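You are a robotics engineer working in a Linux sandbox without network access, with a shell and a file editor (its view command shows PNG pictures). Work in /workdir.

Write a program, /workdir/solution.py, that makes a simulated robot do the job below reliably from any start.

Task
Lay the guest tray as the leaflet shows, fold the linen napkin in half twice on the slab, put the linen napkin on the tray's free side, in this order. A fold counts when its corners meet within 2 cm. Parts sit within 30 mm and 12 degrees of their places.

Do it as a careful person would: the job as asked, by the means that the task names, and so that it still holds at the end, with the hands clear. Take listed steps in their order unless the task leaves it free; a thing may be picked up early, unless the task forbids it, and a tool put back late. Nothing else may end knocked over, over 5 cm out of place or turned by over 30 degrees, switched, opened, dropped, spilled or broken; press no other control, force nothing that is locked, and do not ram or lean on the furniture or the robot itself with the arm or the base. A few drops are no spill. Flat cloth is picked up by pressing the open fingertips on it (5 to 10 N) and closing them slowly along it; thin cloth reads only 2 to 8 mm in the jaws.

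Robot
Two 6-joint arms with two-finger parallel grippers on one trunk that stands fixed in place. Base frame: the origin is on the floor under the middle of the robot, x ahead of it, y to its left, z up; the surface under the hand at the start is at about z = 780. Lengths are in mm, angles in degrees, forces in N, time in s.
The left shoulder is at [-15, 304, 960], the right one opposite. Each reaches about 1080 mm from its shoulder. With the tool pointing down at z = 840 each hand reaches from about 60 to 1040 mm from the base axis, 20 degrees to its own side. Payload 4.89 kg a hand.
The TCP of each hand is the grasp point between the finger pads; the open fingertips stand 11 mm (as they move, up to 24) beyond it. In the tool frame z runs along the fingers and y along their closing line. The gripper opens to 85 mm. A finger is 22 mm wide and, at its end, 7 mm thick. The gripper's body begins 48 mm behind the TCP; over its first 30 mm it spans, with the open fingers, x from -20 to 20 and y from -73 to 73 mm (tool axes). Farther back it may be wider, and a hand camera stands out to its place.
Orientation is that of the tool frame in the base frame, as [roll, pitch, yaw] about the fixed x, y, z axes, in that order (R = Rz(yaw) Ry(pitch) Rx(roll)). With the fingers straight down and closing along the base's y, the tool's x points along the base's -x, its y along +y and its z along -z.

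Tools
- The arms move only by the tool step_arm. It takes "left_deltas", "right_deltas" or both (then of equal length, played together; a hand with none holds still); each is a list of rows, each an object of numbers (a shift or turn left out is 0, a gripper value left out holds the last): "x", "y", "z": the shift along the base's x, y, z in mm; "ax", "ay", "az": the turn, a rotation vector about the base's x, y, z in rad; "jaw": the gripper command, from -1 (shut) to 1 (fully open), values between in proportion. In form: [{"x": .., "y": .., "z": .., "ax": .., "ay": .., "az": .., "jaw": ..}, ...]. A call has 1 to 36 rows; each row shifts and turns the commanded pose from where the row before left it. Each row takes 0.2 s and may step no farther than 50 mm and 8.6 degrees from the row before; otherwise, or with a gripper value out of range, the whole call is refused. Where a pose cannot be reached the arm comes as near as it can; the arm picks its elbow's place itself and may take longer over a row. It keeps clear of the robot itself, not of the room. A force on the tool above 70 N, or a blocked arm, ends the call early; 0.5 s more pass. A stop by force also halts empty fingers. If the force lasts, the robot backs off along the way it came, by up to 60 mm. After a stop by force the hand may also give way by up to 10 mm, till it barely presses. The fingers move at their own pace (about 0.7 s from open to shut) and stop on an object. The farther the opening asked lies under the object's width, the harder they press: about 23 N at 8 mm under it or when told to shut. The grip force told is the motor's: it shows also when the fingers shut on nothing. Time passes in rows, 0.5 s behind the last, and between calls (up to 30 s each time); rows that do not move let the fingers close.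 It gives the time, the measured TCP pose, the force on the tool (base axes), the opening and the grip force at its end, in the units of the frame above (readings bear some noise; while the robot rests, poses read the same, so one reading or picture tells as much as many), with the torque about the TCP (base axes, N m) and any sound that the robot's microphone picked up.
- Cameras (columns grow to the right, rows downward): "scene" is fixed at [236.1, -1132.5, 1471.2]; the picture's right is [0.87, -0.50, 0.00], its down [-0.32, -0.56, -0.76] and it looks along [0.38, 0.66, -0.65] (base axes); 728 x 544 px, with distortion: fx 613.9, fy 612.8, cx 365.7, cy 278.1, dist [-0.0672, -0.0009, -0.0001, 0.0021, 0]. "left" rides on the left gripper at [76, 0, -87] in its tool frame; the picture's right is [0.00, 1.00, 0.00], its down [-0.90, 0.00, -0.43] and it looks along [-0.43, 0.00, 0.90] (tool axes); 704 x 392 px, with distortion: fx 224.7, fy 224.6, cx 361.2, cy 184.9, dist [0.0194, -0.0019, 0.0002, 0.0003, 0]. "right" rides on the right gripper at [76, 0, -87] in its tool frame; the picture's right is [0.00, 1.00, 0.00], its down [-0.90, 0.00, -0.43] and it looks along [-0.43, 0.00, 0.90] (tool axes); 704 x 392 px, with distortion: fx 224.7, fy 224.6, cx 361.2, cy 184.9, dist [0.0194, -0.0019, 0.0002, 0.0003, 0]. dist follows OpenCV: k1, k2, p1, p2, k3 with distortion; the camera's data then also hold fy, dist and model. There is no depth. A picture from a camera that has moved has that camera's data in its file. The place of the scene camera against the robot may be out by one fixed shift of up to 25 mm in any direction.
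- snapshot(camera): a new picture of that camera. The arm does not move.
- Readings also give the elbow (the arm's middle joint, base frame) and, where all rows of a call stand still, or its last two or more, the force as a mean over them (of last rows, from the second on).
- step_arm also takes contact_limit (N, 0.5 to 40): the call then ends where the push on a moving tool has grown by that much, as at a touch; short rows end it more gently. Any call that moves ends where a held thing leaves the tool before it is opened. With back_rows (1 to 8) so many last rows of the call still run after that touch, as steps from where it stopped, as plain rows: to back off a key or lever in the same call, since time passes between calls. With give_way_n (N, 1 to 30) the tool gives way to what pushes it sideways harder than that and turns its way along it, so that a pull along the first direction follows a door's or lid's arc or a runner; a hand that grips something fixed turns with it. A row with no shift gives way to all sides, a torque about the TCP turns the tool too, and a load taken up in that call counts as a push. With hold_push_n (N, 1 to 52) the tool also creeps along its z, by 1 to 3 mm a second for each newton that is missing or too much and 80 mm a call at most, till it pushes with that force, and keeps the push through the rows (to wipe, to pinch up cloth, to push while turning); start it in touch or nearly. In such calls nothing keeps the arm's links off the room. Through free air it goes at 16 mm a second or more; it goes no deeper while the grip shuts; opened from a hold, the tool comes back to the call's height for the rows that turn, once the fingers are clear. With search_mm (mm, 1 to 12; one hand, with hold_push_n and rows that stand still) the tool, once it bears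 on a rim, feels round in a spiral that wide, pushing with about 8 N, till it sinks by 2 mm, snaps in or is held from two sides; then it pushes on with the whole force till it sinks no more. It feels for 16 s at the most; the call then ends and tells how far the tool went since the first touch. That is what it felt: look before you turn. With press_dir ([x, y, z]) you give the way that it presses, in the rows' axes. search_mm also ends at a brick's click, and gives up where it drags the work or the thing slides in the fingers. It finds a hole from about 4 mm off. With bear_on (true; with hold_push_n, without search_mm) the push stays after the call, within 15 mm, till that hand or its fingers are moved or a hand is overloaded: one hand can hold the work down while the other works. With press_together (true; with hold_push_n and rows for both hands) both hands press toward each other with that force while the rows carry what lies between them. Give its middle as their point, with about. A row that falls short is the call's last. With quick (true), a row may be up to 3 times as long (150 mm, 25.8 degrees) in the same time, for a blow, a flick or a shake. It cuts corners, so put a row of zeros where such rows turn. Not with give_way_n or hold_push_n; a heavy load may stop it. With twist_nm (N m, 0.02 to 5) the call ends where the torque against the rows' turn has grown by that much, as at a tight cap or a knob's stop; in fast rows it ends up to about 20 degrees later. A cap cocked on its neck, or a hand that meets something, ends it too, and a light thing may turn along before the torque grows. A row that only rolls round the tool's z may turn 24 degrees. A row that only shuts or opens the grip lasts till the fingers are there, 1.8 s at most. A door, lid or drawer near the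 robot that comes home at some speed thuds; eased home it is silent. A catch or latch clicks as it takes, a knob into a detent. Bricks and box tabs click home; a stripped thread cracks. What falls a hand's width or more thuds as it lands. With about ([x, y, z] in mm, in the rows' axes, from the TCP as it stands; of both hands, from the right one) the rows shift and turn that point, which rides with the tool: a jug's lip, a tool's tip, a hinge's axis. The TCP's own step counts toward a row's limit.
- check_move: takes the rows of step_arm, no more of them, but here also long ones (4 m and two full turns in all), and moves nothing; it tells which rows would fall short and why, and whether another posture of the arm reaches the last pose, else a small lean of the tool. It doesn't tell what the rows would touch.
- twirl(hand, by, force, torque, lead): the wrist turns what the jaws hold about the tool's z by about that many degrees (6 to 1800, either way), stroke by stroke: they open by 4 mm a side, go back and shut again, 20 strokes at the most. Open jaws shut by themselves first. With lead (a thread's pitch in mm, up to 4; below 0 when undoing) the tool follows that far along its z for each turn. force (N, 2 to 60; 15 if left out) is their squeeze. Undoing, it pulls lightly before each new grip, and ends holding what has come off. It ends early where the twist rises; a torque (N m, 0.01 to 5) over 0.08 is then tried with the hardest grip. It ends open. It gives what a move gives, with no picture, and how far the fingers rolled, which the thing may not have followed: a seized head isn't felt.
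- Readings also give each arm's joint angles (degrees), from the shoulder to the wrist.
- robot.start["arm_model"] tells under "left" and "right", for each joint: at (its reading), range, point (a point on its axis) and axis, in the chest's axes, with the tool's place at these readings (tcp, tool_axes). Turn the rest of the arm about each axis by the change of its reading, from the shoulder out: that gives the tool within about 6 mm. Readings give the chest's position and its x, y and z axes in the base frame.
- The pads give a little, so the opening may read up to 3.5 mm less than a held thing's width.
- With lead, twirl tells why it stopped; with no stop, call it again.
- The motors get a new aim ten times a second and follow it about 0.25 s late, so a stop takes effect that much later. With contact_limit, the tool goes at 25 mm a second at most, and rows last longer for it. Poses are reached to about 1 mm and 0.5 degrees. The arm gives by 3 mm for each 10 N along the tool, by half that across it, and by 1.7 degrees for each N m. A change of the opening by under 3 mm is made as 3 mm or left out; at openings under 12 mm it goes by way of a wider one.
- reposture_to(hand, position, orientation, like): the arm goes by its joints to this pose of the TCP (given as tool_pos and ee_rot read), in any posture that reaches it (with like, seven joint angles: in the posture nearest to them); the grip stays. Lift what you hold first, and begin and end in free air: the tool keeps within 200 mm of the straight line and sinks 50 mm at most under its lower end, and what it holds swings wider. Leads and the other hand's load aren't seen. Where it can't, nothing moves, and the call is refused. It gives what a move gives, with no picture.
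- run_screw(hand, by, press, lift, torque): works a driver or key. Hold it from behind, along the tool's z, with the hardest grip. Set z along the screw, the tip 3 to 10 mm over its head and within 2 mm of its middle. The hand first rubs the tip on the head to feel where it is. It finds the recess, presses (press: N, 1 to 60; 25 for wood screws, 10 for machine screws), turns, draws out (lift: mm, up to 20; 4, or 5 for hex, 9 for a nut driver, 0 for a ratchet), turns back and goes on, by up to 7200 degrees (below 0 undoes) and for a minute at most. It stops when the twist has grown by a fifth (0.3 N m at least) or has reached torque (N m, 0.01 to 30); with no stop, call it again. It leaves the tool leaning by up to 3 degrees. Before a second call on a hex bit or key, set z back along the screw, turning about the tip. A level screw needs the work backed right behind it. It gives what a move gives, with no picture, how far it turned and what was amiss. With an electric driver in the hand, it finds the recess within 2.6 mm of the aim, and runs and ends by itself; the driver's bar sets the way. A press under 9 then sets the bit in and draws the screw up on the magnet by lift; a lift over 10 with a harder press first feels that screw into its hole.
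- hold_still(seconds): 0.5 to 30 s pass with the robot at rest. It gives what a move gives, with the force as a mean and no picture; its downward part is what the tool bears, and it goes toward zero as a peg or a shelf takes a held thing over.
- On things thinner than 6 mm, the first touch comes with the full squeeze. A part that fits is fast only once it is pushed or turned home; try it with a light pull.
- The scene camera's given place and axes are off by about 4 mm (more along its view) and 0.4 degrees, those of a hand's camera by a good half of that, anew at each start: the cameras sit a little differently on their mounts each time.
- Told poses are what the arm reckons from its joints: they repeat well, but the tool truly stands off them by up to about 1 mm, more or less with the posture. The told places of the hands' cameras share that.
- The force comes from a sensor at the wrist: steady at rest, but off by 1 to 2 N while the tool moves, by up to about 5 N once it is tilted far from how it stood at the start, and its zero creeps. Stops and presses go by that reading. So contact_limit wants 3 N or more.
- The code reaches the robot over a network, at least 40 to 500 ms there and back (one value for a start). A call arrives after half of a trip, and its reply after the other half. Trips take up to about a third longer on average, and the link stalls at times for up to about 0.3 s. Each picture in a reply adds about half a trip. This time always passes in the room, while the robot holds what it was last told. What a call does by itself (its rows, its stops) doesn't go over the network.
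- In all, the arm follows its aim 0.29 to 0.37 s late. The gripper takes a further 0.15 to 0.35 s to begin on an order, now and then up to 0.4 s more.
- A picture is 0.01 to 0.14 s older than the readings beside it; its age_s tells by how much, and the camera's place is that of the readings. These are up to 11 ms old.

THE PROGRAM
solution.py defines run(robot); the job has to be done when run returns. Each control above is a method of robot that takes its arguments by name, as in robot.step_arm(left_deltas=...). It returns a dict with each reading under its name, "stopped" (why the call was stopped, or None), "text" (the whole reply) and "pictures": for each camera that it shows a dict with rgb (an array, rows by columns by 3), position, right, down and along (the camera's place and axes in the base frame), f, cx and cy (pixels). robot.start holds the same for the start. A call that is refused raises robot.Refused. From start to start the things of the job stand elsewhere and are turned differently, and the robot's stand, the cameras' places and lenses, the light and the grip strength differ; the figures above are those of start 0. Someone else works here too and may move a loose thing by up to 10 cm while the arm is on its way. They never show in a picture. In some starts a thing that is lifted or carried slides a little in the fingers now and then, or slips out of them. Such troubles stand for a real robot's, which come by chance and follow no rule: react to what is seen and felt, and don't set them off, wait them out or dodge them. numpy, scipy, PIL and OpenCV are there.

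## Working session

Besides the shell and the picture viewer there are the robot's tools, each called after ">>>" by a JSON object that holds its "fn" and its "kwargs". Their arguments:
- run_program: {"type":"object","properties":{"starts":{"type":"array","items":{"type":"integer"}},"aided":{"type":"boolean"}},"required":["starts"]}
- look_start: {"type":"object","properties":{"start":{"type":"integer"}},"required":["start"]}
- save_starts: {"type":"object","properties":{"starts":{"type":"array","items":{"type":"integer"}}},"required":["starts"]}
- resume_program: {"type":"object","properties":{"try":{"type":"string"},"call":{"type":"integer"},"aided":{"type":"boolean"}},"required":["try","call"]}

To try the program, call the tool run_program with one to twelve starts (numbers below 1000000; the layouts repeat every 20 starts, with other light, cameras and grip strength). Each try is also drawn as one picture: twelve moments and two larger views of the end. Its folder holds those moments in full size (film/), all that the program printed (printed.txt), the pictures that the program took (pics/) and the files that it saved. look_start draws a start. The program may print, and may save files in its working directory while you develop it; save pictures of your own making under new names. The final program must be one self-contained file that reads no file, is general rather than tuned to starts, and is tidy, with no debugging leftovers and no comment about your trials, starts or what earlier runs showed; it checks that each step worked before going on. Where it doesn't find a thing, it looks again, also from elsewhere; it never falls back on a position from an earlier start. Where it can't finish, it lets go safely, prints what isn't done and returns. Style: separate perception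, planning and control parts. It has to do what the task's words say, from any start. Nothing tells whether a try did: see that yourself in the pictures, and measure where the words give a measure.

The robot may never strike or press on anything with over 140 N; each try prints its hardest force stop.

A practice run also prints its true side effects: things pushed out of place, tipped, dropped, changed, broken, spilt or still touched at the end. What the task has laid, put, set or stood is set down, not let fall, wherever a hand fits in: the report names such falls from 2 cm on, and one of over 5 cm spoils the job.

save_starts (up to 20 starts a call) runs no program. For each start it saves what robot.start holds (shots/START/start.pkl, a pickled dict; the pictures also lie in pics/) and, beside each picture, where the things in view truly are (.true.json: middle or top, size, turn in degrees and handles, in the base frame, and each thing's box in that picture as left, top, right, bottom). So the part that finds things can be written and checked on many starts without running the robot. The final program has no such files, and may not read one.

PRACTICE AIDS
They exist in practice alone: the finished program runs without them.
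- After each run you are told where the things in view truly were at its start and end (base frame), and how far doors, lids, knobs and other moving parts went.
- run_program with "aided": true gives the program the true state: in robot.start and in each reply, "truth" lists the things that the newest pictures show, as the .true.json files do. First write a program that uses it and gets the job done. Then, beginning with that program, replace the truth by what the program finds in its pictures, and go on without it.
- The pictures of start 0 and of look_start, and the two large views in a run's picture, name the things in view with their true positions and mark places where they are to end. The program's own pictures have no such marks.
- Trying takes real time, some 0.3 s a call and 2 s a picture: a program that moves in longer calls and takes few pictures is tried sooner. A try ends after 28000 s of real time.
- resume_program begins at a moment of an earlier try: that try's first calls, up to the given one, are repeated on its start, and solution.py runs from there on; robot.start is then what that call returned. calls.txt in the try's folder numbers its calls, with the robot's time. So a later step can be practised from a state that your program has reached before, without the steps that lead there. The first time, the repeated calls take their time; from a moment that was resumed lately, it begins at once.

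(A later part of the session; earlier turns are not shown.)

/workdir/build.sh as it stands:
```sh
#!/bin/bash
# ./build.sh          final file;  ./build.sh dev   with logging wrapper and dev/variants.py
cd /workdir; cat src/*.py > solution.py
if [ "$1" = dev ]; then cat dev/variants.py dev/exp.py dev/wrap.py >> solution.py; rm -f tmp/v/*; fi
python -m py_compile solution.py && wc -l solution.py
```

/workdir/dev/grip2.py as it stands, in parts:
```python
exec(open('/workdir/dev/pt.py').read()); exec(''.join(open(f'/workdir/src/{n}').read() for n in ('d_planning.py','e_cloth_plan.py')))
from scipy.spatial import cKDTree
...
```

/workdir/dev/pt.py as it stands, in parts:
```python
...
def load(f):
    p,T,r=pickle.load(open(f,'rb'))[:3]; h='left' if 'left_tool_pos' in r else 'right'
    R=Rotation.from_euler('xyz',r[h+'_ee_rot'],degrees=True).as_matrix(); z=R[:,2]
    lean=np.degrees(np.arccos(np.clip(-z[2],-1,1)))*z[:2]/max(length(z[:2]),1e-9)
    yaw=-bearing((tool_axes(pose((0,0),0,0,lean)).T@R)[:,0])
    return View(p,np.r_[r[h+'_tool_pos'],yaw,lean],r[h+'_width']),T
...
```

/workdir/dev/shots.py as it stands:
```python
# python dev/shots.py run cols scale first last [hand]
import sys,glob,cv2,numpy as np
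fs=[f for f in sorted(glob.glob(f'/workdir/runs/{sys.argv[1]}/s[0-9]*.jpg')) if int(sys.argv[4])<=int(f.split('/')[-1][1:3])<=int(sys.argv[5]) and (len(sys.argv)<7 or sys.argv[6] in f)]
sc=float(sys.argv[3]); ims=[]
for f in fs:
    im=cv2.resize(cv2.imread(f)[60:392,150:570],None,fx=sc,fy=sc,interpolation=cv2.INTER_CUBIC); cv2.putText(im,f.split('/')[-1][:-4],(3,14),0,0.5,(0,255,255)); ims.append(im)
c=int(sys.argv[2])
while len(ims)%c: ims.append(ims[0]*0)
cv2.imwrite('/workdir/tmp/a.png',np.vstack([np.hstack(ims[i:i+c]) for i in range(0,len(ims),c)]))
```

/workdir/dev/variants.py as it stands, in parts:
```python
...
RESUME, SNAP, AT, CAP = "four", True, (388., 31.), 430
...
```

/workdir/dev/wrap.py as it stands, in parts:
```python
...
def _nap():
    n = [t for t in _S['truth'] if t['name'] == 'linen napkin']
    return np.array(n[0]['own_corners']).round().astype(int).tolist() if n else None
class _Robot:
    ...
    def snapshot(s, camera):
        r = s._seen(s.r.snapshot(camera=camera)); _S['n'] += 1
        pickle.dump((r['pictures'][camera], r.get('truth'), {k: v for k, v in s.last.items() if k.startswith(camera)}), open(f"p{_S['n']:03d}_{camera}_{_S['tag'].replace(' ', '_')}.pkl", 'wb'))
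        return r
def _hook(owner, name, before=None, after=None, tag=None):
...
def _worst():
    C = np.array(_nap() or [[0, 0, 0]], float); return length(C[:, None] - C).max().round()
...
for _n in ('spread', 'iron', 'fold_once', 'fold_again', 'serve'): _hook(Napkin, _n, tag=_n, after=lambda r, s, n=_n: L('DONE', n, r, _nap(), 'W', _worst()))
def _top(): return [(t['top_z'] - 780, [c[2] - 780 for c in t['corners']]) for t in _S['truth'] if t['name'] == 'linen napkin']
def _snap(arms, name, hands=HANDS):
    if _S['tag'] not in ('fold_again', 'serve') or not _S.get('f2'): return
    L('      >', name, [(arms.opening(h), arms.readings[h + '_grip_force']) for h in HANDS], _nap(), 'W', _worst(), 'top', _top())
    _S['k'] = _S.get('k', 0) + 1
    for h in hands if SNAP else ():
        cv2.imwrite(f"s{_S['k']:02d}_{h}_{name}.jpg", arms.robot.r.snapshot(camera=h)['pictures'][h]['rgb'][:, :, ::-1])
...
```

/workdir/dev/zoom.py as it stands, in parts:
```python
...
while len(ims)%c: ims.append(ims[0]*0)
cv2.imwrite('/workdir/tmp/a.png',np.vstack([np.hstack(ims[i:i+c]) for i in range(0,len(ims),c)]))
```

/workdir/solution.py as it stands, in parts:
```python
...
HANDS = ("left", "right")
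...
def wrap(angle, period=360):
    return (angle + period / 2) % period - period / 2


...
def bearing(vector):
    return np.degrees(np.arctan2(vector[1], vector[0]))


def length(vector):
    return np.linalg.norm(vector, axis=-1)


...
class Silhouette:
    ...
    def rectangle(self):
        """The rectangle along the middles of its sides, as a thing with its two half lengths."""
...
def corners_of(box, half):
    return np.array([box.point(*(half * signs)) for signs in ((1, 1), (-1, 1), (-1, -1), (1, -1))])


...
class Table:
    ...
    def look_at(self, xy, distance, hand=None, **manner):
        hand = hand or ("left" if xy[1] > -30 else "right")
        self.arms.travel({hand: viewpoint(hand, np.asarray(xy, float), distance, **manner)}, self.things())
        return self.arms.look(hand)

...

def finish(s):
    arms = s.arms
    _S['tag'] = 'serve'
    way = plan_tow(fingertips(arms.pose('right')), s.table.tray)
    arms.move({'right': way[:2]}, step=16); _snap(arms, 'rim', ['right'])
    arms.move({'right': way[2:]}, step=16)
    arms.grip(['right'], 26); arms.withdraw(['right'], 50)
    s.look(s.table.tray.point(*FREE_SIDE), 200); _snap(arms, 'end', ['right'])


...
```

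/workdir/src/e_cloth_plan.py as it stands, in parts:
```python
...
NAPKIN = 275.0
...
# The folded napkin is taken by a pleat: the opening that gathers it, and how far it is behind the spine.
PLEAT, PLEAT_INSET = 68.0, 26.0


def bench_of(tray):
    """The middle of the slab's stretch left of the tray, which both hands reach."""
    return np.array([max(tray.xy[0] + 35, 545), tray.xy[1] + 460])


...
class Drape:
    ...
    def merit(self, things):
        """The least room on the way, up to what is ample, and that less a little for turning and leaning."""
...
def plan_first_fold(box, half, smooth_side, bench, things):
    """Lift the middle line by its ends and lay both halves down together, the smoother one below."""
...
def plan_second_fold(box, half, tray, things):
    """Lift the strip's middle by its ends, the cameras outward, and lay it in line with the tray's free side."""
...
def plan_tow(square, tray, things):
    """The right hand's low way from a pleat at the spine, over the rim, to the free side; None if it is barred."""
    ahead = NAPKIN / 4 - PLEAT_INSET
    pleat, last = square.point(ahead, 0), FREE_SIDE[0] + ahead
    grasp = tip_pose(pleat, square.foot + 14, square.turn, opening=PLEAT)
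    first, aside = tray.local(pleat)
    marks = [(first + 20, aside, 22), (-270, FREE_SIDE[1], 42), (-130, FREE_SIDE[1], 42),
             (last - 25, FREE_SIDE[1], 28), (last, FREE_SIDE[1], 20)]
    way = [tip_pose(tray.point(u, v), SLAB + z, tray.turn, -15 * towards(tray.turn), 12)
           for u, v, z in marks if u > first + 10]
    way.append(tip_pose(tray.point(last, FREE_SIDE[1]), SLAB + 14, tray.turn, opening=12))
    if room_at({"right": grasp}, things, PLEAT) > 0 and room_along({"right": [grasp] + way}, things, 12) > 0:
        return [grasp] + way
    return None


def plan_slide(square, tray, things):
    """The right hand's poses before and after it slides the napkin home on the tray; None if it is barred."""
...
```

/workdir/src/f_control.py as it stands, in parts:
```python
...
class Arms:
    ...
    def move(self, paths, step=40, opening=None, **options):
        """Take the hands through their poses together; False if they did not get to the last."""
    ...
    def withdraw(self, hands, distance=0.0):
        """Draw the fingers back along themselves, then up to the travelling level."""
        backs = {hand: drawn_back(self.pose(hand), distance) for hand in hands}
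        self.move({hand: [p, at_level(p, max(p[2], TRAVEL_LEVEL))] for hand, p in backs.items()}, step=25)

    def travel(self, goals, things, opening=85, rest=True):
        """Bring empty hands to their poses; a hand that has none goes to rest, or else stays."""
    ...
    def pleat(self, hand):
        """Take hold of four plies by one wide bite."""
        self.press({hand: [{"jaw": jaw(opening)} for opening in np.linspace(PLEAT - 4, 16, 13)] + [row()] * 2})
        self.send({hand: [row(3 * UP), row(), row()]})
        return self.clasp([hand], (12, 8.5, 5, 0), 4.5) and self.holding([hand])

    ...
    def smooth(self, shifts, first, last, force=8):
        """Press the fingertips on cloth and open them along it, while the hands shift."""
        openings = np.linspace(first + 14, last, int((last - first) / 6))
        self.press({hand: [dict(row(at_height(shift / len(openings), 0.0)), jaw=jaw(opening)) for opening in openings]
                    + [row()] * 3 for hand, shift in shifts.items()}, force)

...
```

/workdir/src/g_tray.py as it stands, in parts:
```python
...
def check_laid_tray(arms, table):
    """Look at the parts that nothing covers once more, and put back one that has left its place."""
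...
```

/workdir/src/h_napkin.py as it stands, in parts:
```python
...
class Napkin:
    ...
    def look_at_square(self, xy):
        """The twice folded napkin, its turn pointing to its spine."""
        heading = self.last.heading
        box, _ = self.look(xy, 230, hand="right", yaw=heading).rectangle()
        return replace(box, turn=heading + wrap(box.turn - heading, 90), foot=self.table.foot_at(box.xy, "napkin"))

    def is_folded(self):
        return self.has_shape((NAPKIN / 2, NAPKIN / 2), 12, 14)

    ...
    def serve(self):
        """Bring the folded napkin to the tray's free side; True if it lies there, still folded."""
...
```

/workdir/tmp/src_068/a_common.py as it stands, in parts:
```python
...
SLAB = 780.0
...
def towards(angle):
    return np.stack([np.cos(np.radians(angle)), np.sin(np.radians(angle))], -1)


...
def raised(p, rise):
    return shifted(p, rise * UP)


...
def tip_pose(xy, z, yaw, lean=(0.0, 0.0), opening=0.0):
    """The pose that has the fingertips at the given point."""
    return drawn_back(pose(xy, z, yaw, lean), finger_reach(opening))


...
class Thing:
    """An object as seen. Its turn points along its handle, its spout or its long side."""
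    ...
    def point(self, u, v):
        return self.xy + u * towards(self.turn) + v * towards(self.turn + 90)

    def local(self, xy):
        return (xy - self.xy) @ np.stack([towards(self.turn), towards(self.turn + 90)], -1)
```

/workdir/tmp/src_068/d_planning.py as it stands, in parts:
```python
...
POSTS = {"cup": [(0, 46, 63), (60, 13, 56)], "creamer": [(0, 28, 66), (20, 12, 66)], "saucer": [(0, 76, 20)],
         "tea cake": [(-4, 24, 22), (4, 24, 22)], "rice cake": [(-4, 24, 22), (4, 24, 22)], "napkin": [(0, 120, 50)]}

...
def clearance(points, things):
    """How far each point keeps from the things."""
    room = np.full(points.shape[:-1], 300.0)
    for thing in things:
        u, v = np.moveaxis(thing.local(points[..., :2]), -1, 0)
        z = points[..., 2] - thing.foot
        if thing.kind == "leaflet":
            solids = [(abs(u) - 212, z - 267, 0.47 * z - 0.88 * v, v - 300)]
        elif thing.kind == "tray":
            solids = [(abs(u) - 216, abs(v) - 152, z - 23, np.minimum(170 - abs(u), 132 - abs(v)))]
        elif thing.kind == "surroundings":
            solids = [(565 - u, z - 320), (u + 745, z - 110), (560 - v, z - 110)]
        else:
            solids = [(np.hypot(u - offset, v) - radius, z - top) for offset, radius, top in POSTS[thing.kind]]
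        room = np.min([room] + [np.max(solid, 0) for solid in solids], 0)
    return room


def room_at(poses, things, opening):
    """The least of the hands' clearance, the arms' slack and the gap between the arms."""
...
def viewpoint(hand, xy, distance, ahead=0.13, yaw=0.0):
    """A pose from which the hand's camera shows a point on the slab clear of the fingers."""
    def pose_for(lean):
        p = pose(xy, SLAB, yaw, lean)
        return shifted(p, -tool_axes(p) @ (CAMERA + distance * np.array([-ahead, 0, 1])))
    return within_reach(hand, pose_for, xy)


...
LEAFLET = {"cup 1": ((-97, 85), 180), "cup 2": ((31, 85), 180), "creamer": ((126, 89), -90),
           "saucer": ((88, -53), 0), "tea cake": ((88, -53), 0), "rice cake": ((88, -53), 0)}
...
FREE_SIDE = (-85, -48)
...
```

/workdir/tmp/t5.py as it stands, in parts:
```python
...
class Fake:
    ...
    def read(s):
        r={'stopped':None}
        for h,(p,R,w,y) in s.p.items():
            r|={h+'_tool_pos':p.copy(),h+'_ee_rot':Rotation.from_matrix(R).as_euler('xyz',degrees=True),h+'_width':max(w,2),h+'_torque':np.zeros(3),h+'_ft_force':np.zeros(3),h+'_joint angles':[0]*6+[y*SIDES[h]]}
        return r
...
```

```bash
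cd /workdir; cat > tmp/t20.py <<'E'
exec(open('dev/pt.py').read()); exec(''.join(open(f'src/{n}').read() for n in ('d_planning.py','e_cloth_plan.py')))
for txy in ((400,-260),(400,-210),(500,-210),(603,-210),(603,-409),(400,-410),(437,-347)):
    tray=Thing('tray',np.array(txy,float),-90); things=[tray,replace(tray,kind='surroundings'),Thing('leaflet',tray.point(-100,278),-90)]+[Thing(n.rstrip(' 12'),tray.point(*uv),-90+t,783+{'tea cake':6,'rice cake':28}.get(n,0)) for n,(uv,t) in LEAFLET.items()]
    B=bench_of(tray); print(txy)
    for sm in (0,180):
        d=plan_first_fold(Thing('n',B+(10,0),3.),np.array([136.,135]),sm,B,things)
        c=d.end-(67-14)*towards(d.heading)
        out=[]
        for dt,dc in ((0,0),(-6,15),(6,-15)):
            e=plan_second_fold(Thing('n',c+dc,d.heading+90+dt),np.array([136.,67.5]),tray,things)
            out.append(e and (round(e.merit(things)[0]),tray.local(e.end).round().tolist(),e.drag))
        print('  ',d.heading,c.round(),round(d.merit(things)[0]),out)
    for du,dv,dt in ((0,0,0),(20,30,15),(-50,100,-10),(60,0,0)):
        sq=Thing('napkin',tray.point(-380+du,-48+dv),-90+dt); w=plan_tow(sq,tray,things)
        vp=viewpoint('right',sq.xy,230,0.17,-90)
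        print('   tow',w and [round(room_at({'right':p},things,12)) for p in w], round(room_at({'right':vp},things,85)))
    vp=viewpoint('right',tray.point(*FREE_SIDE),230,0.17,-90); print('   look',round(room_at({'right':vp},things,85)),[bool(plan_slide(Thing('n',tray.point(-85+a,-48+b),-85),tray,things)) for a,b in ((30,0),(-40,0),(0,30),(0,-40))])
E
python tmp/t20.py
```

```text
(400, -260)
   22 [573. 196.] 19 [(20, [-345.0, -48.0], 90), (20, [-345.0, -48.0], 90), (20, [-345.0, -48.0], 90)]
   202 [592. 204.] 13 [(20, [-345.0, -48.0], 90), (20, [-345.0, -48.0], 90), (20, [-345.0, -48.0], 90)]
   tow [88, 64, 38, 29, 48, 33, 39] 106
   tow [75, 53, 38, 29, 48, 33, 39] 109
   tow [86, 86, 38, 29, 48, 33, 39] 116
   tow [42, 25, 29, 48, 33, 39] 109
   look 66 [True, True, True, True]
(400, -210)
   22 [573. 246.] 19 [(16, [-345.0, -48.0], 90), (14, [-345.0, -48.0], 90), (16, [-345.0, -48.0], 90)]
   202 [592. 254.] 18 [(16, [-345.0, -48.0], 90), (13, [-345.0, -48.0], 90), (16, [-345.0, -48.0], 90)]
   tow [88, 64, 38, 29, 48, 33, 39] 97
   tow [75, 53, 38, 29, 48, 33, 39] 107
   tow [77, 86, 38, 29, 48, 33, 39] 107
   tow [42, 25, 29, 48, 33, 39] 108
   look 66 [True, True, True, True]
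(500, -210)
   22 [573. 246.] 20 [(17, [-345.0, -48.0], 90), (12, [-345.0, -48.0], 90), (17, [-345.0, -48.0], 90)]
   202 [592. 254.] 18 [(17, [-345.0, -48.0], 90), (14, [-345.0, -48.0], 90), (17, [-345.0, -48.0], 90)]
   tow [88, 64, 38, 29, 48, 33, 39] 116
   tow [75, 53, 38, 29, 48, 33, 39] 109
   tow [93, 86, 38, 29, 48, 33, 39] 107
   tow [42, 25, 29, 48, 33, 39] 109
   look 66 [True, True, True, True]
(603, -210)
   22 [666. 246.] 20 [(13, [-345.0, -48.0], 90), (13, [-345.0, -48.0], 90), (13, [-345.0, -48.0], 90)]
   22 [666. 246.] 20 [(13, [-345.0, -48.0], 90), (13, [-345.0, -48.0], 90), (13, [-345.0, -48.0], 90)]
   tow [88, 64, 38, 29, 48, 33, 39] 116
   tow [75, 53, 38, 29, 48, 33, 39] 109
   tow [72, 86, 38, 29, 48, 33, 39] 40
   tow [42, 25, 29, 48, 33, 39] 109
   look 66 [True, True, True, True]
(603, -409)
   22 [666.  47.] 12 [(12, [-345.0, -48.0], 90), (12, [-345.0, -48.0], 90), (12, [-345.0, -48.0], 90)]
   202 [685.  55.] 12 [(12, [-345.0, -48.0], 90), (12, [-345.0, -48.0], 90), (12, [-345.0, -48.0], 90)]
   tow [88, 64, 38, 29, 48, 33, 39] 116
   tow [75, 53, 38, 29, 48, 33, 39] 109
   tow [114, 86, 38, 29, 48, 33, 39] 122
   tow [42, 25, 29, 48, 33, 39] 109
   look 66 [True, True, True, True]
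(400, -410)
   22 [573.  46.] 12 [(12, [-345.0, -48.0], 90), (12, [-345.0, -48.0], 90), (12, [-345.0, -48.0], 90)]
   202 [592.  54.] 12 [(12, [-345.0, -48.0], 90), (12, [-345.0, -48.0], 90), (12, [-345.0, -48.0], 90)]
   tow [88, 64, 38, 29, 26, 23, 21] 116
   tow [75, 53, 38, 29, 26, 23, 21] 109
   tow [114, 86, 38, 29, 26, 23, 21] 122
   tow [42, 25, 29, 26, 23, 21] 109
   look 66 [True, True, True, True]
(437, -347)
   22 [573. 109.] 20 [(20, [-345.0, -48.0], 90), (20, [-345.0, -48.0], 90), (20, [-345.0, -48.0], 90)]
   202 [592. 117.] 13 [(20, [-345.0, -48.0], 90), (20, [-345.0, -48.0], 90), (20, [-345.0, -48.0], 90)]
   tow [88, 64, 38, 29, 48, 33, 39] 116
   tow [75, 53, 38, 29, 48, 33, 39] 109
   tow [111, 86, 38, 29, 48, 33, 39] 122
   tow [42, 25, 29, 48, 33, 39] 109
   look 66 [True, True, True, True]
```

```bash
cd /workdir; cp dev/exp.py tmp/exp_068.py; cat > dev/exp.py <<'E'


def corner_views(s, corners, name, ds=(-125, 125)):
    old, centre = _S['tag'], s.seen.centre
    box = s.seen.rectangle()[0]
    for k, c in enumerate(corners):
        inward = box.turn + 45 + 90 * np.round(wrap(bearing(centre - c) - box.turn - 45) / 90)
        for d in ds:
            xy = c + d * towards(inward); opts = []
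            for hand in HANDS:
                vp = viewpoint(hand, xy, 175, 0.17, wrap(inward + 90, 180))
                opts.append((min(room_at({hand: vp}, s.things, 85), 25) + (hand == ('left' if c[1] > -30 else 'right')) * 8, hand))
            if max(opts)[0] < 14: continue
            _S['tag'] = f"cv_{name}_{k}_{'in' if d > 0 else 'out'}"
            s.table.look_at(xy, 175, max(opts)[1], ahead=0.17, yaw=wrap(inward + 90, 180))
            _S['ev'].append((_S['clock'], 'CV', _S['n'], name, c, inward, d, dict(s.arms.camera_offsets)))
    _S['tag'] = old


def _open_corners(s, n):
    C = corners_of(*s.seen.rectangle()); T = np.array(_nap())[:, :2]
    return C[np.argsort(length(C[:, None] - T).min(1))[:n]]
E
python - <<'E'
s=open('/workdir/dev/wrap.py').read()
s=s.replace("def _top():","""_hook(Napkin, 'spread', after=lambda r, s: corner_views(s, _open_corners(s, 4), 'open', (-125,)) if VIEWS else None)
_hook(Napkin, 'fold_once', after=lambda r, s: corner_views(s, _open_corners(s, 2), 'strip') if r and VIEWS else None)
_hook(Napkin, 'fold_again', after=lambda r, s: corner_views(s, _open_corners(s, 1), 'square') if r and VIEWS else None)
_hook(Napkin, 'tow', before=lambda s, *a: _S.update(f2=1), after=lambda r, s, *a: L('  towed', _nap(), 'W', _worst(), _top()))
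_hook(Napkin, 'slide', after=lambda r, s, *a: L('  slid', _nap(), 'W', _worst()))
def _top():""")
s=s.replace("if _S['tag'] not in ('fold_again', 'serve') or not _S.get('f2'): return","if _S['tag'] not in ('fold_again', 'serve') or not _S.get('f2'): return")
open('/workdir/dev/wrap.py','w').write(s)
s=open('/workdir/dev/variants.py').read()
i=s.index('def finish') if 'def finish' in s else len(s)
L=s[:i].split('\n'); L[0]='VARIANTS = [dict()]'; L[1]='RESUME, SNAP, AT, CAP, VIEWS = None, False, (388., 31.), 430, True'
open('/workdir/dev/variants.py','w').write('\n'.join(L))
E
tail -12 dev/variants.py; ./build.sh dev; python -m pyflakes solution.py 2>/dev/null | head
```

```text
    for k in ('cup 2', 'creamer', 'tea cake', 'rice cake'): LEAFLET.pop(k)
if FAST: Table.survey = _survey


def _resume(robot):
    arms = Arms(robot); table = Table(arms)
    tray = Thing('tray', np.array([437., -347.]), -90)
    table.known = {'tray': tray, 'surroundings': replace(tray, kind='surroundings', xy=tray.xy + (0, 40)), 'leaflet': Thing('leaflet', np.array([778., -259.]), -95)}
    for n, (uv, t) in dict(LEAFLET).items(): table.known[n] = Thing(n.rstrip(' 12'), tray.point(*uv), -90 + t, 783)
    arms.camera_offsets = {'left': np.array([-1.3, -1.9, 0]), 'right': np.array([3, 1.9, 0])}
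    napkin = Napkin(arms, table); napkin.last = Drape({}, 0, None, 180, 0, 0)
    globals()[RESUME](napkin, *([] if napkin.look(np.array(AT), 230, hand="right", yaw=0) else []))
1649 solution.py
```

```bash
cd /workdir; cat >> dev/exp.py <<'E'


def tail(s):
    s.last.heading = -90; _S['tag'] = 'x'
    s.look_at_square(s.seen.centre); L('folded', s.is_folded())
    corner_views(s, _open_corners(s, 1), 'square')
    s.serve(); check_laid_tray(s.arms, s.table)
E
sed -i "2s/.*/RESUME, SNAP, AT, CAP, VIEWS = 'tail', False, (388., 31.), 430, True/" dev/variants.py; ./build.sh dev
```

```text
1656 solution.py
```

>>> {"fn": "resume_program", "kwargs": {"try": "062_start62", "call": 121, "aided": true}}

```text
start 62: the program ran to its end; ended at 537 s after 149 calls; force stops 0; side effects: none; picture: runs/069_start62/film.png
truly, at the start (base frame, mm): guest tray middle [437.0, -347.0, 792.0], turned -90.0 degrees; teacup middle [696.0, -632.0, 811.0], turned -34.0 degrees; teacup middle [569.0, -28.0, 811.0], turned -29.0 degrees; creamer middle [690.0, -482.0, 813.0], turned -109.0 degrees; tea saucer middle [395.0, 29.0, 791.0], turned -94.0 degrees; wrapped tea cake middle [663.0, -391.0, 791.0], turned -94.0 degrees; wrapped rice cake middle [654.0, -300.0, 791.0], turned -98.0 degrees; linen napkin middle [330.0, -763.0, 796.0], its own corners [[367.0, -757.0, 781.0], [330.0, -845.0, 781.0], [382.0, -753.0, 801.0], [352.0, -623.0, 781.0]], 27% lying open; slab top [770.0, -250.0, 780.0], turned -90.0 degrees; tray's free side top [390.0, -262.0, 782.0], turned -90.0 degrees; tower post middle [530.0, -990.0, 894.0], turned -90.0 degrees
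truly, at the end (base frame, mm): guest tray middle [437.0, -347.0, 792.0], turned -90.0 degrees; teacup middle [517.0, -367.0, 814.0], turned 93.0 degrees; teacup middle [519.0, -239.0, 814.0], turned 91.0 degrees; creamer middle [708.0, -407.0, 807.0], turned -176.0 degrees; tea saucer middle [381.0, -431.0, 794.0], turned -93.0 degrees; wrapped tea cake middle [662.0, -391.0, 791.0], turned -94.0 degrees; wrapped rice cake middle [654.0, -300.0, 791.0], turned -98.0 degrees; linen napkin middle [380.0, -265.0, 791.0], its own corners [[427.0, -193.0, 786.0], [431.0, -198.0, 784.0], [429.0, -203.0, 789.0], [427.0, -193.0, 787.0]], 21% lying open; slab top [770.0, -250.0, 780.0], turned -90.0 degrees; tray's free side top [390.0, -262.0, 782.0], turned -90.0 degrees; leaflet middle [874.0, -268.0, 913.0], turned -95.0 degrees; large cup middle [589.0, 458.0, 814.0], turned 58.0 degrees
crash in locate
    self.search(name, *spots)
    ~~~~~~~~~~~^^^^^^^^^^^^^^
  File "solution.py", line 1577, in g
    try: r = f(*a, **k)
             ~^^^^^^^^^
  File "solution.py", line 1156, in search
    raise Failure(f"the {name} is not to be seen")
<run_path>.Failure: the creamer is not to be seen
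```

```bash
cd /workdir; cut -c1-230 runs/069_start62/log.txt; ls runs/069_start62
```

```text
[0] variant 0 {} 069_start62
[286]   seen 1 area 0.25 True rect [388.   32.3] 89.3 [137.5 135.1] gaps [0.8 2.3 0.8 2.9] [[458, 99, 783], [460, 94, 781], [457, 96, 785], [456, 101, 783]]
[289]   seen 2 area 0.25 True rect [387.8  31.3] 89.5 [138.3 135.4] gaps [-0.4  2.4  1.   2.6] [[458, 99, 783], [460, 94, 781], [457, 96, 785], [456, 101, 783]]
[289] folded True
[302] tray True [ 433.4 -347.2] -91 s0.65 err [-3.6 -0.2] -1 tilt 0
[305]   seen 6 area 0.25 True rect [387.7  31.4] 89.4 [138.6 135.3] gaps [0.2 2.5 1.1 2.4] [[458, 99, 783], [460, 94, 781], [457, 96, 785], [456, 101, 783]]
[310]       push 5 [(68.5, 3.6)]
[314]       push 15 [(16.0, 7.8)]
[316]       > pre12 [(68.0, 0.0), (15.5, 0.9)] [[461, 89, 783], [462, 84, 781], [459, 81, 787], [459, 90, 784]] W 9.0 top [(28.0, [2.0, 3.0, 1.0, 12.0])]
[317]       > grip12 [(68.0, 0.0), (12.4, 2.5)] [[461, 89, 783], [462, 83, 781], [459, 80, 787], [460, 90, 784]] W 10.0 top [(28.0, [2.0, 3.0, 2.0, 12.0])]
[317]       > pre8 [(68.0, 0.0), (12.4, 2.5)] [[461, 89, 783], [462, 83, 781], [459, 80, 787], [460, 90, 784]] W 10.0 top [(28.0, [2.0, 3.0, 2.0, 12.0])]
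[318]       > grip8 [(68.0, 0.0), (9.2, 2.5)] [[462, 87, 783], [463, 81, 781], [460, 79, 786], [461, 88, 783]] W 10.0 top [(29.0, [2.0, 3.0, 2.0, 12.0])]
[318]       > pre5 [(68.0, 0.0), (9.2, 2.5)] [[462, 87, 783], [463, 81, 781], [460, 79, 786], [461, 88, 783]] W 10.0 top [(29.0, [2.0, 3.0, 2.0, 12.0])]
[320]       > grip5 [(68.0, 0.0), (6.3, 9.1)] [[464, 85, 783], [465, 80, 781], [461, 77, 786], [462, 86, 783]] W 10.0 top [(29.0, [2.0, 3.0, 2.0, 11.0])]
[328]       push 5 [(6.3, 2.9)]
[332]       push 13 [(76.9, 4.2)]
[333]   towed [[427, -193, 786], [431, -198, 784], [429, -203, 789], [427, -193, 787]] W 11.0 [(36.0, [4.0, 7.0, 9.0, 8.0])]
[338] tray True [ 433.5 -347. ] -91 s0.63 err [-3.5 -0. ] -1 tilt 0
[341]   seen 8 area 0.20 True rect [ 377.8 -268.6] 99.2 [130.  118.7] gaps [ 8.7 22.7  3.6 -0.3] [[427, -193, 786], [431, -198, 784], [429, -203, 789], [427, -193, 787]]
[341] DONE serve False [[427, -193, 786], [431, -198, 784], [429, -203, 789], [427, -193, 787]] W 11.0
[345] tray True [ 432.8 -346.9] -91 s0.65 err [-4.2  0.1] -1 tilt 0
[348] examine cup 1 True [ 518.9 -252. ] 91 s0.93 err [-0.3  0.4] 0 tilt 0
[350] examine cup 2 False [ 522. -378.]
[350] search cup 2
[366] examine cup 2 True [ 684.5 -624.8] 327 s0.96 err [-0.3 -0.4] 1 tilt 0
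[370] tray True [ 432.4 -346.8] -91 s0.66 err [-4.6  0.2] -1 tilt 0
[370] carry cup 2
[370]   plan right [ 647.1 -643.9  845.   -63.     6.2    3.2] [ 553.  -400.6  848.    59.2   -6.     3.6] 22
[374]   pre [ 681.6 -623.6] 327 s0.75 err [-3.2  0.8] 1 tilt 0 moved 3.2
[377]     guarded True [[0.2, 0.8, 0.6]] [28.3]
[386]     guarded True [[0.2, 0.4, 0.4]] [5.7]
[388]     guarded False [[0.5, 0.4, 14.5]] [5.7]
[394] examine cup 2 True [ 517.9 -380.4] 92 s0.93 err [0.2 0.1] -1 tilt 0
[394] LAID cup 2 [32.3 86.1] -177
[398] examine creamer False [ 526. -473.]
[398] search creamer
[407] examine creamer False [ 634.5 -402.2]
[409] examine creamer False [ 684.4 -400.1]
[426] examine creamer False [ 650.3 -408.2]
[429] examine creamer False [ 490. -187.]
[432] examine creamer False [ 721.4 -403.8]
[455] examine creamer False [ 660.7 -356.2]
[458] examine creamer False [ 678.7 -433.2]
[462] examine creamer True [ 711.7 -376.8] 32 s0.42 err [ 3.7 30.2] -62 tilt 83
[466] tray True [ 433.4 -346.9] -91 s0.62 err [-3.6  0.1] -1 tilt 0
[466] carry creamer
[466]   plan right [ 711.7 -376.8  828.   -17.9    0.     0. ] [ 520.1 -474.5  831.   129.     0.     0. ] 26
[469]   pre [ 708.4 -373.8] 45 s0.24 err [ 0.4 33.2] -49 tilt 83 moved 4.4
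[473] examine creamer False [ 711.7 -376.8]
[473] search creamer
[481] examine creamer False [ 665.4 -382.6]
[482] examine creamer False [ 698.7 -413.6]
[501] examine creamer False [ 650.7 -408.2]
[504] examine creamer False [ 489.6 -186.9]
[507] examine creamer False [ 699.8 -404. ]
[531] examine creamer False [ 702.6 -365. ]
[535] examine creamer False [ 660.8 -356.2]
[537] examine creamer False [ 678.9 -432.9]
[537] Traceback (most recent call last):
  File "solution.py", line 1654, in run
    try: (_resume if RESUME else _run)(_Robot(robot))
         ~~~~~~~~~~~~~~~~~~~~~~~~~~~~~^^^^^^^^^^^^^^^
  File "solution.py", line 1514, in _resume
    globals()[RESUME](napkin, *([] if napkin.look(np.array(AT), 230, hand="right", yaw=0) else []))
    ~~~~~~~~~~~~~~~~~^^^^^^^^^^^^^^^^^^^^^^^^^^^^^^^^^^^^^^^^^^^^^^^^^^^^^^^^^^^^^^^^^^^^^^^^^^^^^^
  File "solution.py", line 1543, in tail
    s.serve(); check_laid_tray(s.arms, s.table)
               ~~~~~~~~~~~~~~~^^^^^^^^^^^^^^^^^
  File "solution.py", line 1251, in check_laid_tray
    lay_part(arms, table, name)
    ~~~~~~~~^^^^^^^^^^^^^^^^^^^
  File "solution.py", line 1577, in g
    try: r = f(*a, **k)
             ~^^^^^^^^^
  File "solution.py", line 1234, in lay_part
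    table.locate(name, *carry_part(arms, table, name))
    ~~~~~~~~~~~~^^^^^^^^^^^^^^^^^^^^^^^^^^^^^^^^^^^^^^
  File "solution.py", line 1161, in locate
    self.search(name, *spots)
    ~~~~~~~~~~~^^^^^^^^^^^^^^
  File "solution.py", line 1577, in g
    try: r = f(*a, **k)
             ~^^^^^^^^^
  File "solution.py", line 1156, in search
    raise Failure(f"the {name} is not to be seen")
<run_path>.Failure: the creamer is not to be seen

[537] END cpu 22
calls.txt
events.pkl
film
film.png
log.txt
p001_right_.pkl
p002_right_x.pkl
p003_left_cv_square_0_out.pkl
p004_left_cv_square_0_in.pkl
p005_right_tray.pkl
p006_right_serve.pkl
p007_right_tray.pkl
p008_right_serve.pkl
p009_right_tray.pkl
p010_right_x.pkl
p011_right_x.pkl
p012_right_search.pkl
p013_right_search.pkl
p014_right_search.pkl
p015_right_search.pkl
p016_right_search.pkl
p017_right_tray.pkl
p018_right_carry_cup_2.pkl
p019_right_cup_2.pkl
p020_right_x.pkl
p021_right_x.pkl
p022_right_search.pkl
p023_right_search.pkl
p024_right_search.pkl
p025_right_search.pkl
p026_right_search.pkl
p027_right_search.pkl
p028_right_search.pkl
p029_right_search.pkl
p030_right_search.pkl
p031_right_search.pkl
p032_right_search.pkl
p033_right_search.pkl
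p034_left_search.pkl
p035_right_search.pkl
p036_right_search.pkl
p037_right_search.pkl
p038_right_search.pkl
p039_right_search.pkl
p040_right_search.pkl
p041_right_search.pkl
p042_right_tray.pkl
p043_right_carry_creamer.pkl
p044_right_creamer.pkl
p045_right_creamer.pkl
p046_right_search.pkl
p047_right_search.pkl
p048_right_search.pkl
p049_right_search.pkl
p050_right_search.pkl
p051_right_search.pkl
p052_right_search.pkl
p053_right_search.pkl
p054_right_search.pkl
p055_right_search.pkl
p056_right_search.pkl
p057_right_search.pkl
p058_right_search.pkl
p059_left_search.pkl
p060_right_search.pkl
p061_right_search.pkl
p062_right_search.pkl
p063_right_search.pkl
p064_right_search.pkl
p065_right_search.pkl
pics
printed.txt
solution.py
```

```bash
cd /workdir; cat > dev/raw.py <<'E'
# python dev/raw.py cols scale x0 x1 y0 y1 pkl...
import sys,pickle,cv2,numpy as np
c,sc,x0,x1,y0,y1=int(sys.argv[1]),float(sys.argv[2]),*map(int,sys.argv[3:7]); ims=[]
for f in sys.argv[7:]:
    im=cv2.resize(pickle.load(open(f,'rb'))[0]['rgb'][y0:y1,x0:x1,::-1],None,fx=sc,fy=sc,interpolation=cv2.INTER_CUBIC); cv2.putText(im,f.split('/')[-2][:3]+'s'+f.split('/')[-2][9:]+' '+f.split('/')[-1][:-4],(3,14),0,0.45,(0,255,255)); ims.append(im)
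while len(ims)%c: ims.append(ims[0]*0)
cv2.imwrite('/workdir/tmp/a.png',np.vstack([np.hstack(ims[i:i+c]) for i in range(0,len(ims),c)]))
E
python dev/raw.py 2 1.0 0 704 0 300 runs/069_start62/p003* runs/069_start62/p004* runs/069_start62/p006* runs/069_start62/p008*
```

```text
(no output)
```

View /workdir/tmp/a.png

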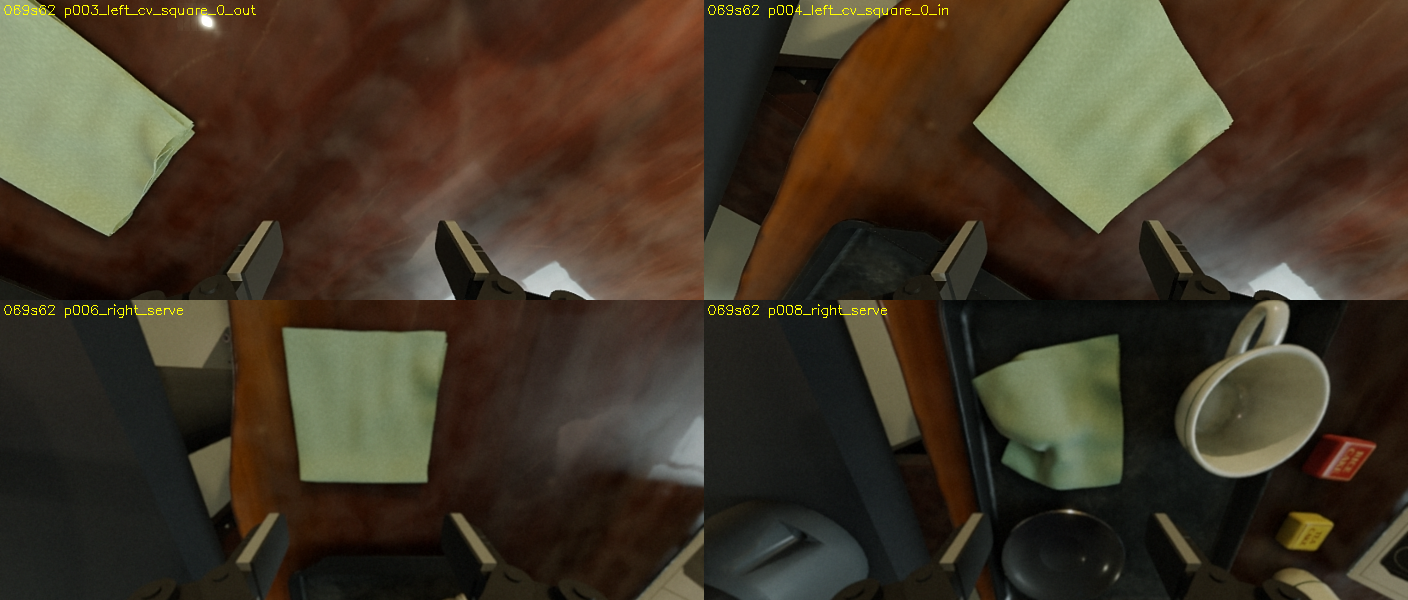

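```bash
cd /workdir; python - <<'E'
s=open('src/e_cloth_plan.py').read()
i=s.index("    first, aside = tray.local(pleat)"); j=s.index("    if room_at({\"right\": grasp}")
s=s[:i]+'''    way = [tip_pose(tray.point(u, FREE_SIDE[1]), SLAB + z, tray.turn, lean * towards(tray.turn), 12)
           for u, z, lean in TOW if u > tray.local(pleat)[0] + 10]
'''+s[j:]
s=s.replace("    ahead = NAPKIN / 4 - PLEAT_INSET\n    pleat, last = square.point(ahead, 0), FREE_SIDE[0] + ahead\n","    pleat = square.point(NAPKIN / 4 - PLEAT_INSET, 0)\n")
s=s.replace("PLEAT, PLEAT_INSET = 68.0, 26.0\n","""PLEAT, PLEAT_INSET = 68.0, 26.0
# The pleat's way along the tray: place, height, and the lean that keeps its ridge in line with the trailing edge.
TOW = ((-300, 20, 6), (-262, 44, 17), (-200, 44, 17), (-150, 40, 10), (-100, 30, 0), (-60, 20, -3), (-42, 14, 0))
""")
open('src/e_cloth_plan.py','w').write(s)
s=open('dev/exp.py').read()
s=s[:s.index('def tail')]+'''def tail(s):
    s.last.heading = -90; _S.update(tag='serve', f2=1); arms = s.arms
    grasp, *way = plan_tow(s.look_at_square(s.seen.centre), s.table.tray, s.things)
    arms.travel({"right": raised(grasp, 46)}, s.things, PLEAT)
    arms.move({"right": [grasp]}, step=15)
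    arms.pleat("right")
    for k, part in enumerate((way[:2], way[2:4], way[4:5], way[5:])):
        arms.move({"right": part}, step=14); L('leg', k, _nap(), _top()); cv2.imwrite(f"s{20 + k}_leg.jpg", arms.robot.r.snapshot(camera='right')['pictures']['right']['rgb'][:, :, ::-1])
    arms.smooth({"right": np.zeros(2)}, 12, PLEAT + 8, 6)
    arms.withdraw(["right"], 50)
    s.look_at_square(s.table.tray.point(*FREE_SIDE)); L(_top(), _worst()); cv2.imwrite("s29_end.jpg", np.roll(arms.robot.r.snapshot(camera='right')['pictures']['right']['rgb'][:, :, ::-1], 60, 0))
'''
open('dev/exp.py','w').write(s)
E
sed -i "1s/.*/VARIANTS = [dict(), dict(PLEAT=60, TOW=((-300, 16, 4), (-255, 33, 10), (-200, 33, 10), (-150, 30, 4), (-100, 24, -3), (-60, 18, -4), (-42, 14, 0)))]/" dev/variants.py; ./build.sh dev
```

```text
1659 solution.py
```

>>> {"fn": "resume_program", "kwargs": {"try": "062_start62", "call": 121, "aided": true}}

```text
start 62: the program ran to its end; ended at 322 s after 26 calls; force stops 0; side effects: none; picture: runs/070_start62/film.png
truly, at the start (base frame, mm): guest tray middle [437.0, -347.0, 792.0], turned -90.0 degrees; teacup middle [696.0, -632.0, 811.0], turned -34.0 degrees; teacup middle [569.0, -28.0, 811.0], turned -29.0 degrees; creamer middle [690.0, -482.0, 813.0], turned -109.0 degrees; tea saucer middle [395.0, 29.0, 791.0], turned -94.0 degrees; wrapped tea cake middle [663.0, -391.0, 791.0], turned -94.0 degrees; wrapped rice cake middle [654.0, -300.0, 791.0], turned -98.0 degrees; linen napkin middle [330.0, -763.0, 796.0], its own corners [[367.0, -757.0, 781.0], [330.0, -845.0, 781.0], [382.0, -753.0, 801.0], [352.0, -623.0, 781.0]], 27% lying open; slab top [770.0, -250.0, 780.0], turned -90.0 degrees; tray's free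 side top [390.0, -262.0, 782.0], turned -90.0 degrees; tower post middle [530.0, -990.0, 894.0], turned -90.0 degrees
truly, at the end (base frame, mm): guest tray middle [437.0, -347.0, 792.0], turned -90.0 degrees; teacup middle [696.0, -632.0, 811.0], turned -34.0 degrees; teacup middle [519.0, -239.0, 814.0], turned 91.0 degrees; creamer middle [690.0, -482.0, 813.0], turned -109.0 degrees; tea saucer middle [381.0, -431.0, 794.0], turned -93.0 degrees; wrapped tea cake middle [663.0, -391.0, 791.0], turned -94.0 degrees; wrapped rice cake middle [654.0, -300.0, 791.0], turned -98.0 degrees; linen napkin middle [390.0, -259.0, 787.0], its own corners [[459.0, -199.0, 785.0], [451.0, -199.0, 784.0], [459.0, -203.0, 787.0], [457.0, -196.0, 786.0]], 25% lying open; slab top [770.0, -250.0, 780.0], turned -90.0 degrees; tray's free side top [390.0, -262.0, 782.0], turned -90.0 degrees; large cup middle [589.0, 458.0, 814.0], turned 58.0 degrees
```

>>> {"fn": "resume_program", "kwargs": {"try": "062_start62", "call": 121, "aided": true}}

```text
start 62: the program ran to its end; ended at 324 s after 25 calls; force stops 0; side effects: none; picture: runs/071_start62/film.png
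truly, at the start (base frame, mm): guest tray middle [437.0, -347.0, 792.0], turned -90.0 degrees; teacup middle [696.0, -632.0, 811.0], turned -34.0 degrees; teacup middle [569.0, -28.0, 811.0], turned -29.0 degrees; creamer middle [690.0, -482.0, 813.0], turned -109.0 degrees; tea saucer middle [395.0, 29.0, 791.0], turned -94.0 degrees; wrapped tea cake middle [663.0, -391.0, 791.0], turned -94.0 degrees; wrapped rice cake middle [654.0, -300.0, 791.0], turned -98.0 degrees; linen napkin middle [330.0, -763.0, 796.0], its own corners [[367.0, -757.0, 781.0], [330.0, -845.0, 781.0], [382.0, -753.0, 801.0], [352.0, -623.0, 781.0]], 27% lying open; slab top [770.0, -250.0, 780.0], turned -90.0 degrees; tray's free side top [390.0, -262.0, 782.0], turned -90.0 degrees; tower post middle [530.0, -990.0, 894.0], turned -90.0 degrees
truly, at the end (base frame, mm): guest tray middle [437.0, -347.0, 792.0], turned -90.0 degrees; teacup middle [696.0, -632.0, 811.0], turned -34.0 degrees; teacup middle [519.0, -239.0, 814.0], turned 91.0 degrees; creamer middle [690.0, -482.0, 813.0], turned -109.0 degrees; tea saucer middle [381.0, -431.0, 794.0], turned -93.0 degrees; wrapped tea cake middle [663.0, -391.0, 791.0], turned -94.0 degrees; wrapped rice cake middle [654.0, -300.0, 791.0], turned -98.0 degrees; linen napkin middle [388.0, -265.0, 786.0], its own corners [[455.0, -200.0, 786.0], [456.0, -203.0, 784.0], [453.0, -205.0, 788.0], [453.0, -199.0, 786.0]], 25% lying open; slab top [770.0, -250.0, 780.0], turned -90.0 degrees; tray's free side top [390.0, -262.0, 782.0], turned -90.0 degrees; large cup middle [589.0, 458.0, 814.0], turned 58.0 degrees
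```

```bash
cd /workdir; for r in 070 071; do grep -v "> pre" runs/${r}_start62/log.txt | cut -c1-200;  python dev/shots.py ${r}_start62 5 0.8 20 29; cp tmp/a.png tmp/a$r.png; done; python -c "
import cv2,numpy as np
cv2.imwrite('tmp/a.png',np.vstack([cv2.imread(f'tmp/a{r}.png') for r in ('070','071')]))"
```

```text
[0] variant 0 {} 070_start62
[286]   seen 1 area 0.25 True rect [388.   32.1] 89.2 [137.9 135.1] gaps [0.7 2.6 1.3 2.9] [[458, 99, 783], [460, 94, 781], [457, 96, 785], [456, 101, 783]]
[289]   seen 2 area 0.25 True rect [387.7  31.2] 89.6 [138.3 135.7] gaps [0.1 2.5 0.9 2.6] [[458, 99, 783], [460, 94, 781], [457, 96, 785], [456, 101, 783]]
[295]       push 5 [(68.5, 4.3)]
[299]       push 15 [(16.0, 7.5)]
[301]       > grip12 [(68.0, 0.0), (12.4, 2.2)] [[458, 88, 784], [459, 82, 781], [455, 81, 789], [456, 88, 784]] W 9.0 top [(28.0, [13.0, 4.0, 4.0, 11.0])]
[302]       > grip8 [(68.0, 0.1), (9.2, 3.7)] [[458, 87, 784], [459, 82, 781], [455, 81, 790], [456, 88, 785]] W 10.0 top [(28.0, [12.0, 4.0, 4.0, 12.0])]
[304]       > grip5 [(68.0, 0.1), (6.7, 10.3)] [[458, 86, 785], [458, 80, 781], [454, 79, 792], [455, 86, 785]] W 12.0 top [(29.0, [2.0, 5.0, 3.0, 11.0])]
[306] leg 0 [[458, -3, 782], [458, -8, 781], [455, -7, 783], [457, 0, 782]] [(69.0, [30.0, 2.0, 2.0, 30.0])]
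[308] leg 1 [[456, -109, 787], [448, -112, 781], [456, -110, 792], [455, -107, 786]] [(66.0, [29.0, 6.0, 6.0, 27.0])]
[310] leg 2 [[458, -154, 806], [451, -151, 805], [457, -158, 807], [458, -152, 807]] [(56.0, [13.0, 27.0, 26.0, 12.0])]
[312] leg 3 [[457, -206, 785], [449, -204, 784], [456, -213, 786], [457, -205, 785]] [(41.0, [5.0, 5.0, 11.0, 12.0])]
[314]       push 5 [(6.3, 1.6)]
[318]       push 13 [(76.0, 3.0)]
[322]   seen 3 area 0.24 True rect [ 387.5 -261.7] 87.9 [137.7 130.3] gaps [0.9 1.3 1.2 2.3] [[459, -199, 785], [451, -199, 784], [459, -203, 787], [457, -196, 786]]
[322] [(21.0, [6.0, 11.0, 11.0, 9.0])] 9.0
[322] END cpu 1
[0] variant 1 {'PLEAT': '60', 'TOW': '-300_16_4)_(-255_33_10)_(-200_33_10)_(-150_30_4)_(-100_24_-3)_(-60_18_-4)_(-42_14_0'} 071_start62
[286]   seen 1 area 0.25 True rect [388.   32.1] 89.2 [137.9 135.1] gaps [0.7 2.6 1.3 2.9] [[458, 99, 783], [460, 94, 781], [457, 96, 785], [456, 101, 783]]
[289]   seen 2 area 0.25 True rect [387.7  31.1] 89.6 [138.4 135.6] gaps [0.1 2.6 1.  1.5] [[458, 99, 783], [460, 94, 781], [457, 96, 785], [456, 101, 783]]
[295]       push 5 [(60.5, 4.2)]
[299]       push 15 [(16.0, 7.8)]
[302]       > grip12 [(60.1, 0.1), (12.4, 3.1)] [[458, 93, 782], [459, 87, 781], [457, 85, 785], [456, 94, 783]] W 9.0 top [(24.0, [2.0, 2.0, 14.0, 2.0])]
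[304]       > grip8 [(60.1, 0.0), (7.1, 6.7)] [[457, 88, 782], [458, 83, 781], [456, 80, 786], [455, 90, 783]] W 10.0 top [(25.0, [2.0, 12.0, 13.0, 1.0])]
[306] leg 0 [[456, 1, 782], [457, -4, 781], [454, -6, 783], [454, 3, 782]] [(55.0, [2.0, 10.0, 31.0, 24.0])]
[309] leg 1 [[457, -107, 784], [457, -114, 781], [455, -110, 790], [455, -106, 784]] [(53.0, [4.0, 5.0, 22.0, 17.0])]
[311] leg 2 [[455, -146, 806], [455, -148, 805], [453, -152, 808], [453, -145, 807]] [(48.0, [26.0, 26.0, 15.0, 10.0])]
[313] leg 3 [[454, -202, 785], [455, -204, 784], [452, -208, 787], [452, -200, 786]] [(37.0, [5.0, 4.0, 14.0, 9.0])]
[315]       push 5 [(7.1, 2.1)]
[320]       push 12 [(68.9, 6.4)]
[323]   seen 3 area 0.24 True rect [ 384.9 -268.5] 90.9 [135.9 133.8] gaps [ 1.4  2.2  3.7 -0.2] [[455, -200, 786], [456, -203, 784], [453, -205, 788], [453, -199, 786]]
[323] [(17.0, [5.0, 6.0, 7.0, 11.0])] 6.0
[323] END cpu 1
```

View /workdir/tmp/a.png

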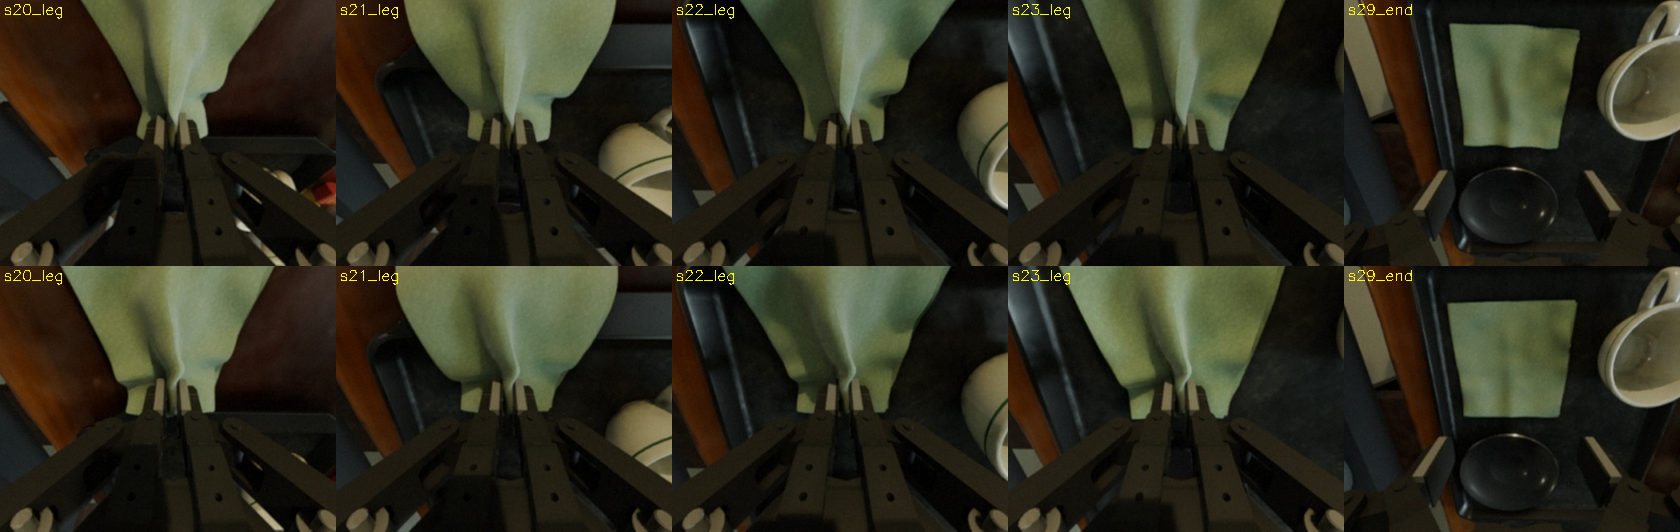

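```bash
cd /workdir; python - <<'E'
s=open('src/e_cloth_plan.py').read()
s=s.replace("PLEAT, PLEAT_INSET = 68.0, 26.0","PLEAT, PLEAT_INSET = 61.0, 26.0")
s=s.replace("TOW = ((-300, 20, 6), (-262, 44, 17), (-200, 44, 17), (-150, 40, 10), (-100, 30, 0), (-60, 20, -3), (-42, 14, 0))","TOW = ((-300, 18, 5), (-260, 37, 13), (-200, 37, 13), (-150, 33, 6), (-100, 26, -2), (-60, 18, -4), (-43, 14, 0))")
open('src/e_cloth_plan.py','w').write(s)
s=open('src/f_control.py').read()
s=s.replace("np.linspace(PLEAT - 4, 16, 13)","np.linspace(PLEAT - 4, 16, 12)")
open('src/f_control.py','w').write(s)
E
sed -i "1s/.*/VARIANTS = [dict(PLEAT=60), dict(PLEAT=64)]/; 2s/.*/RESUME, SNAP, AT, CAP, VIEWS = None, False, (388., 31.), 430, True/" dev/variants.py; ./build.sh dev
```

```text
1659 solution.py
```

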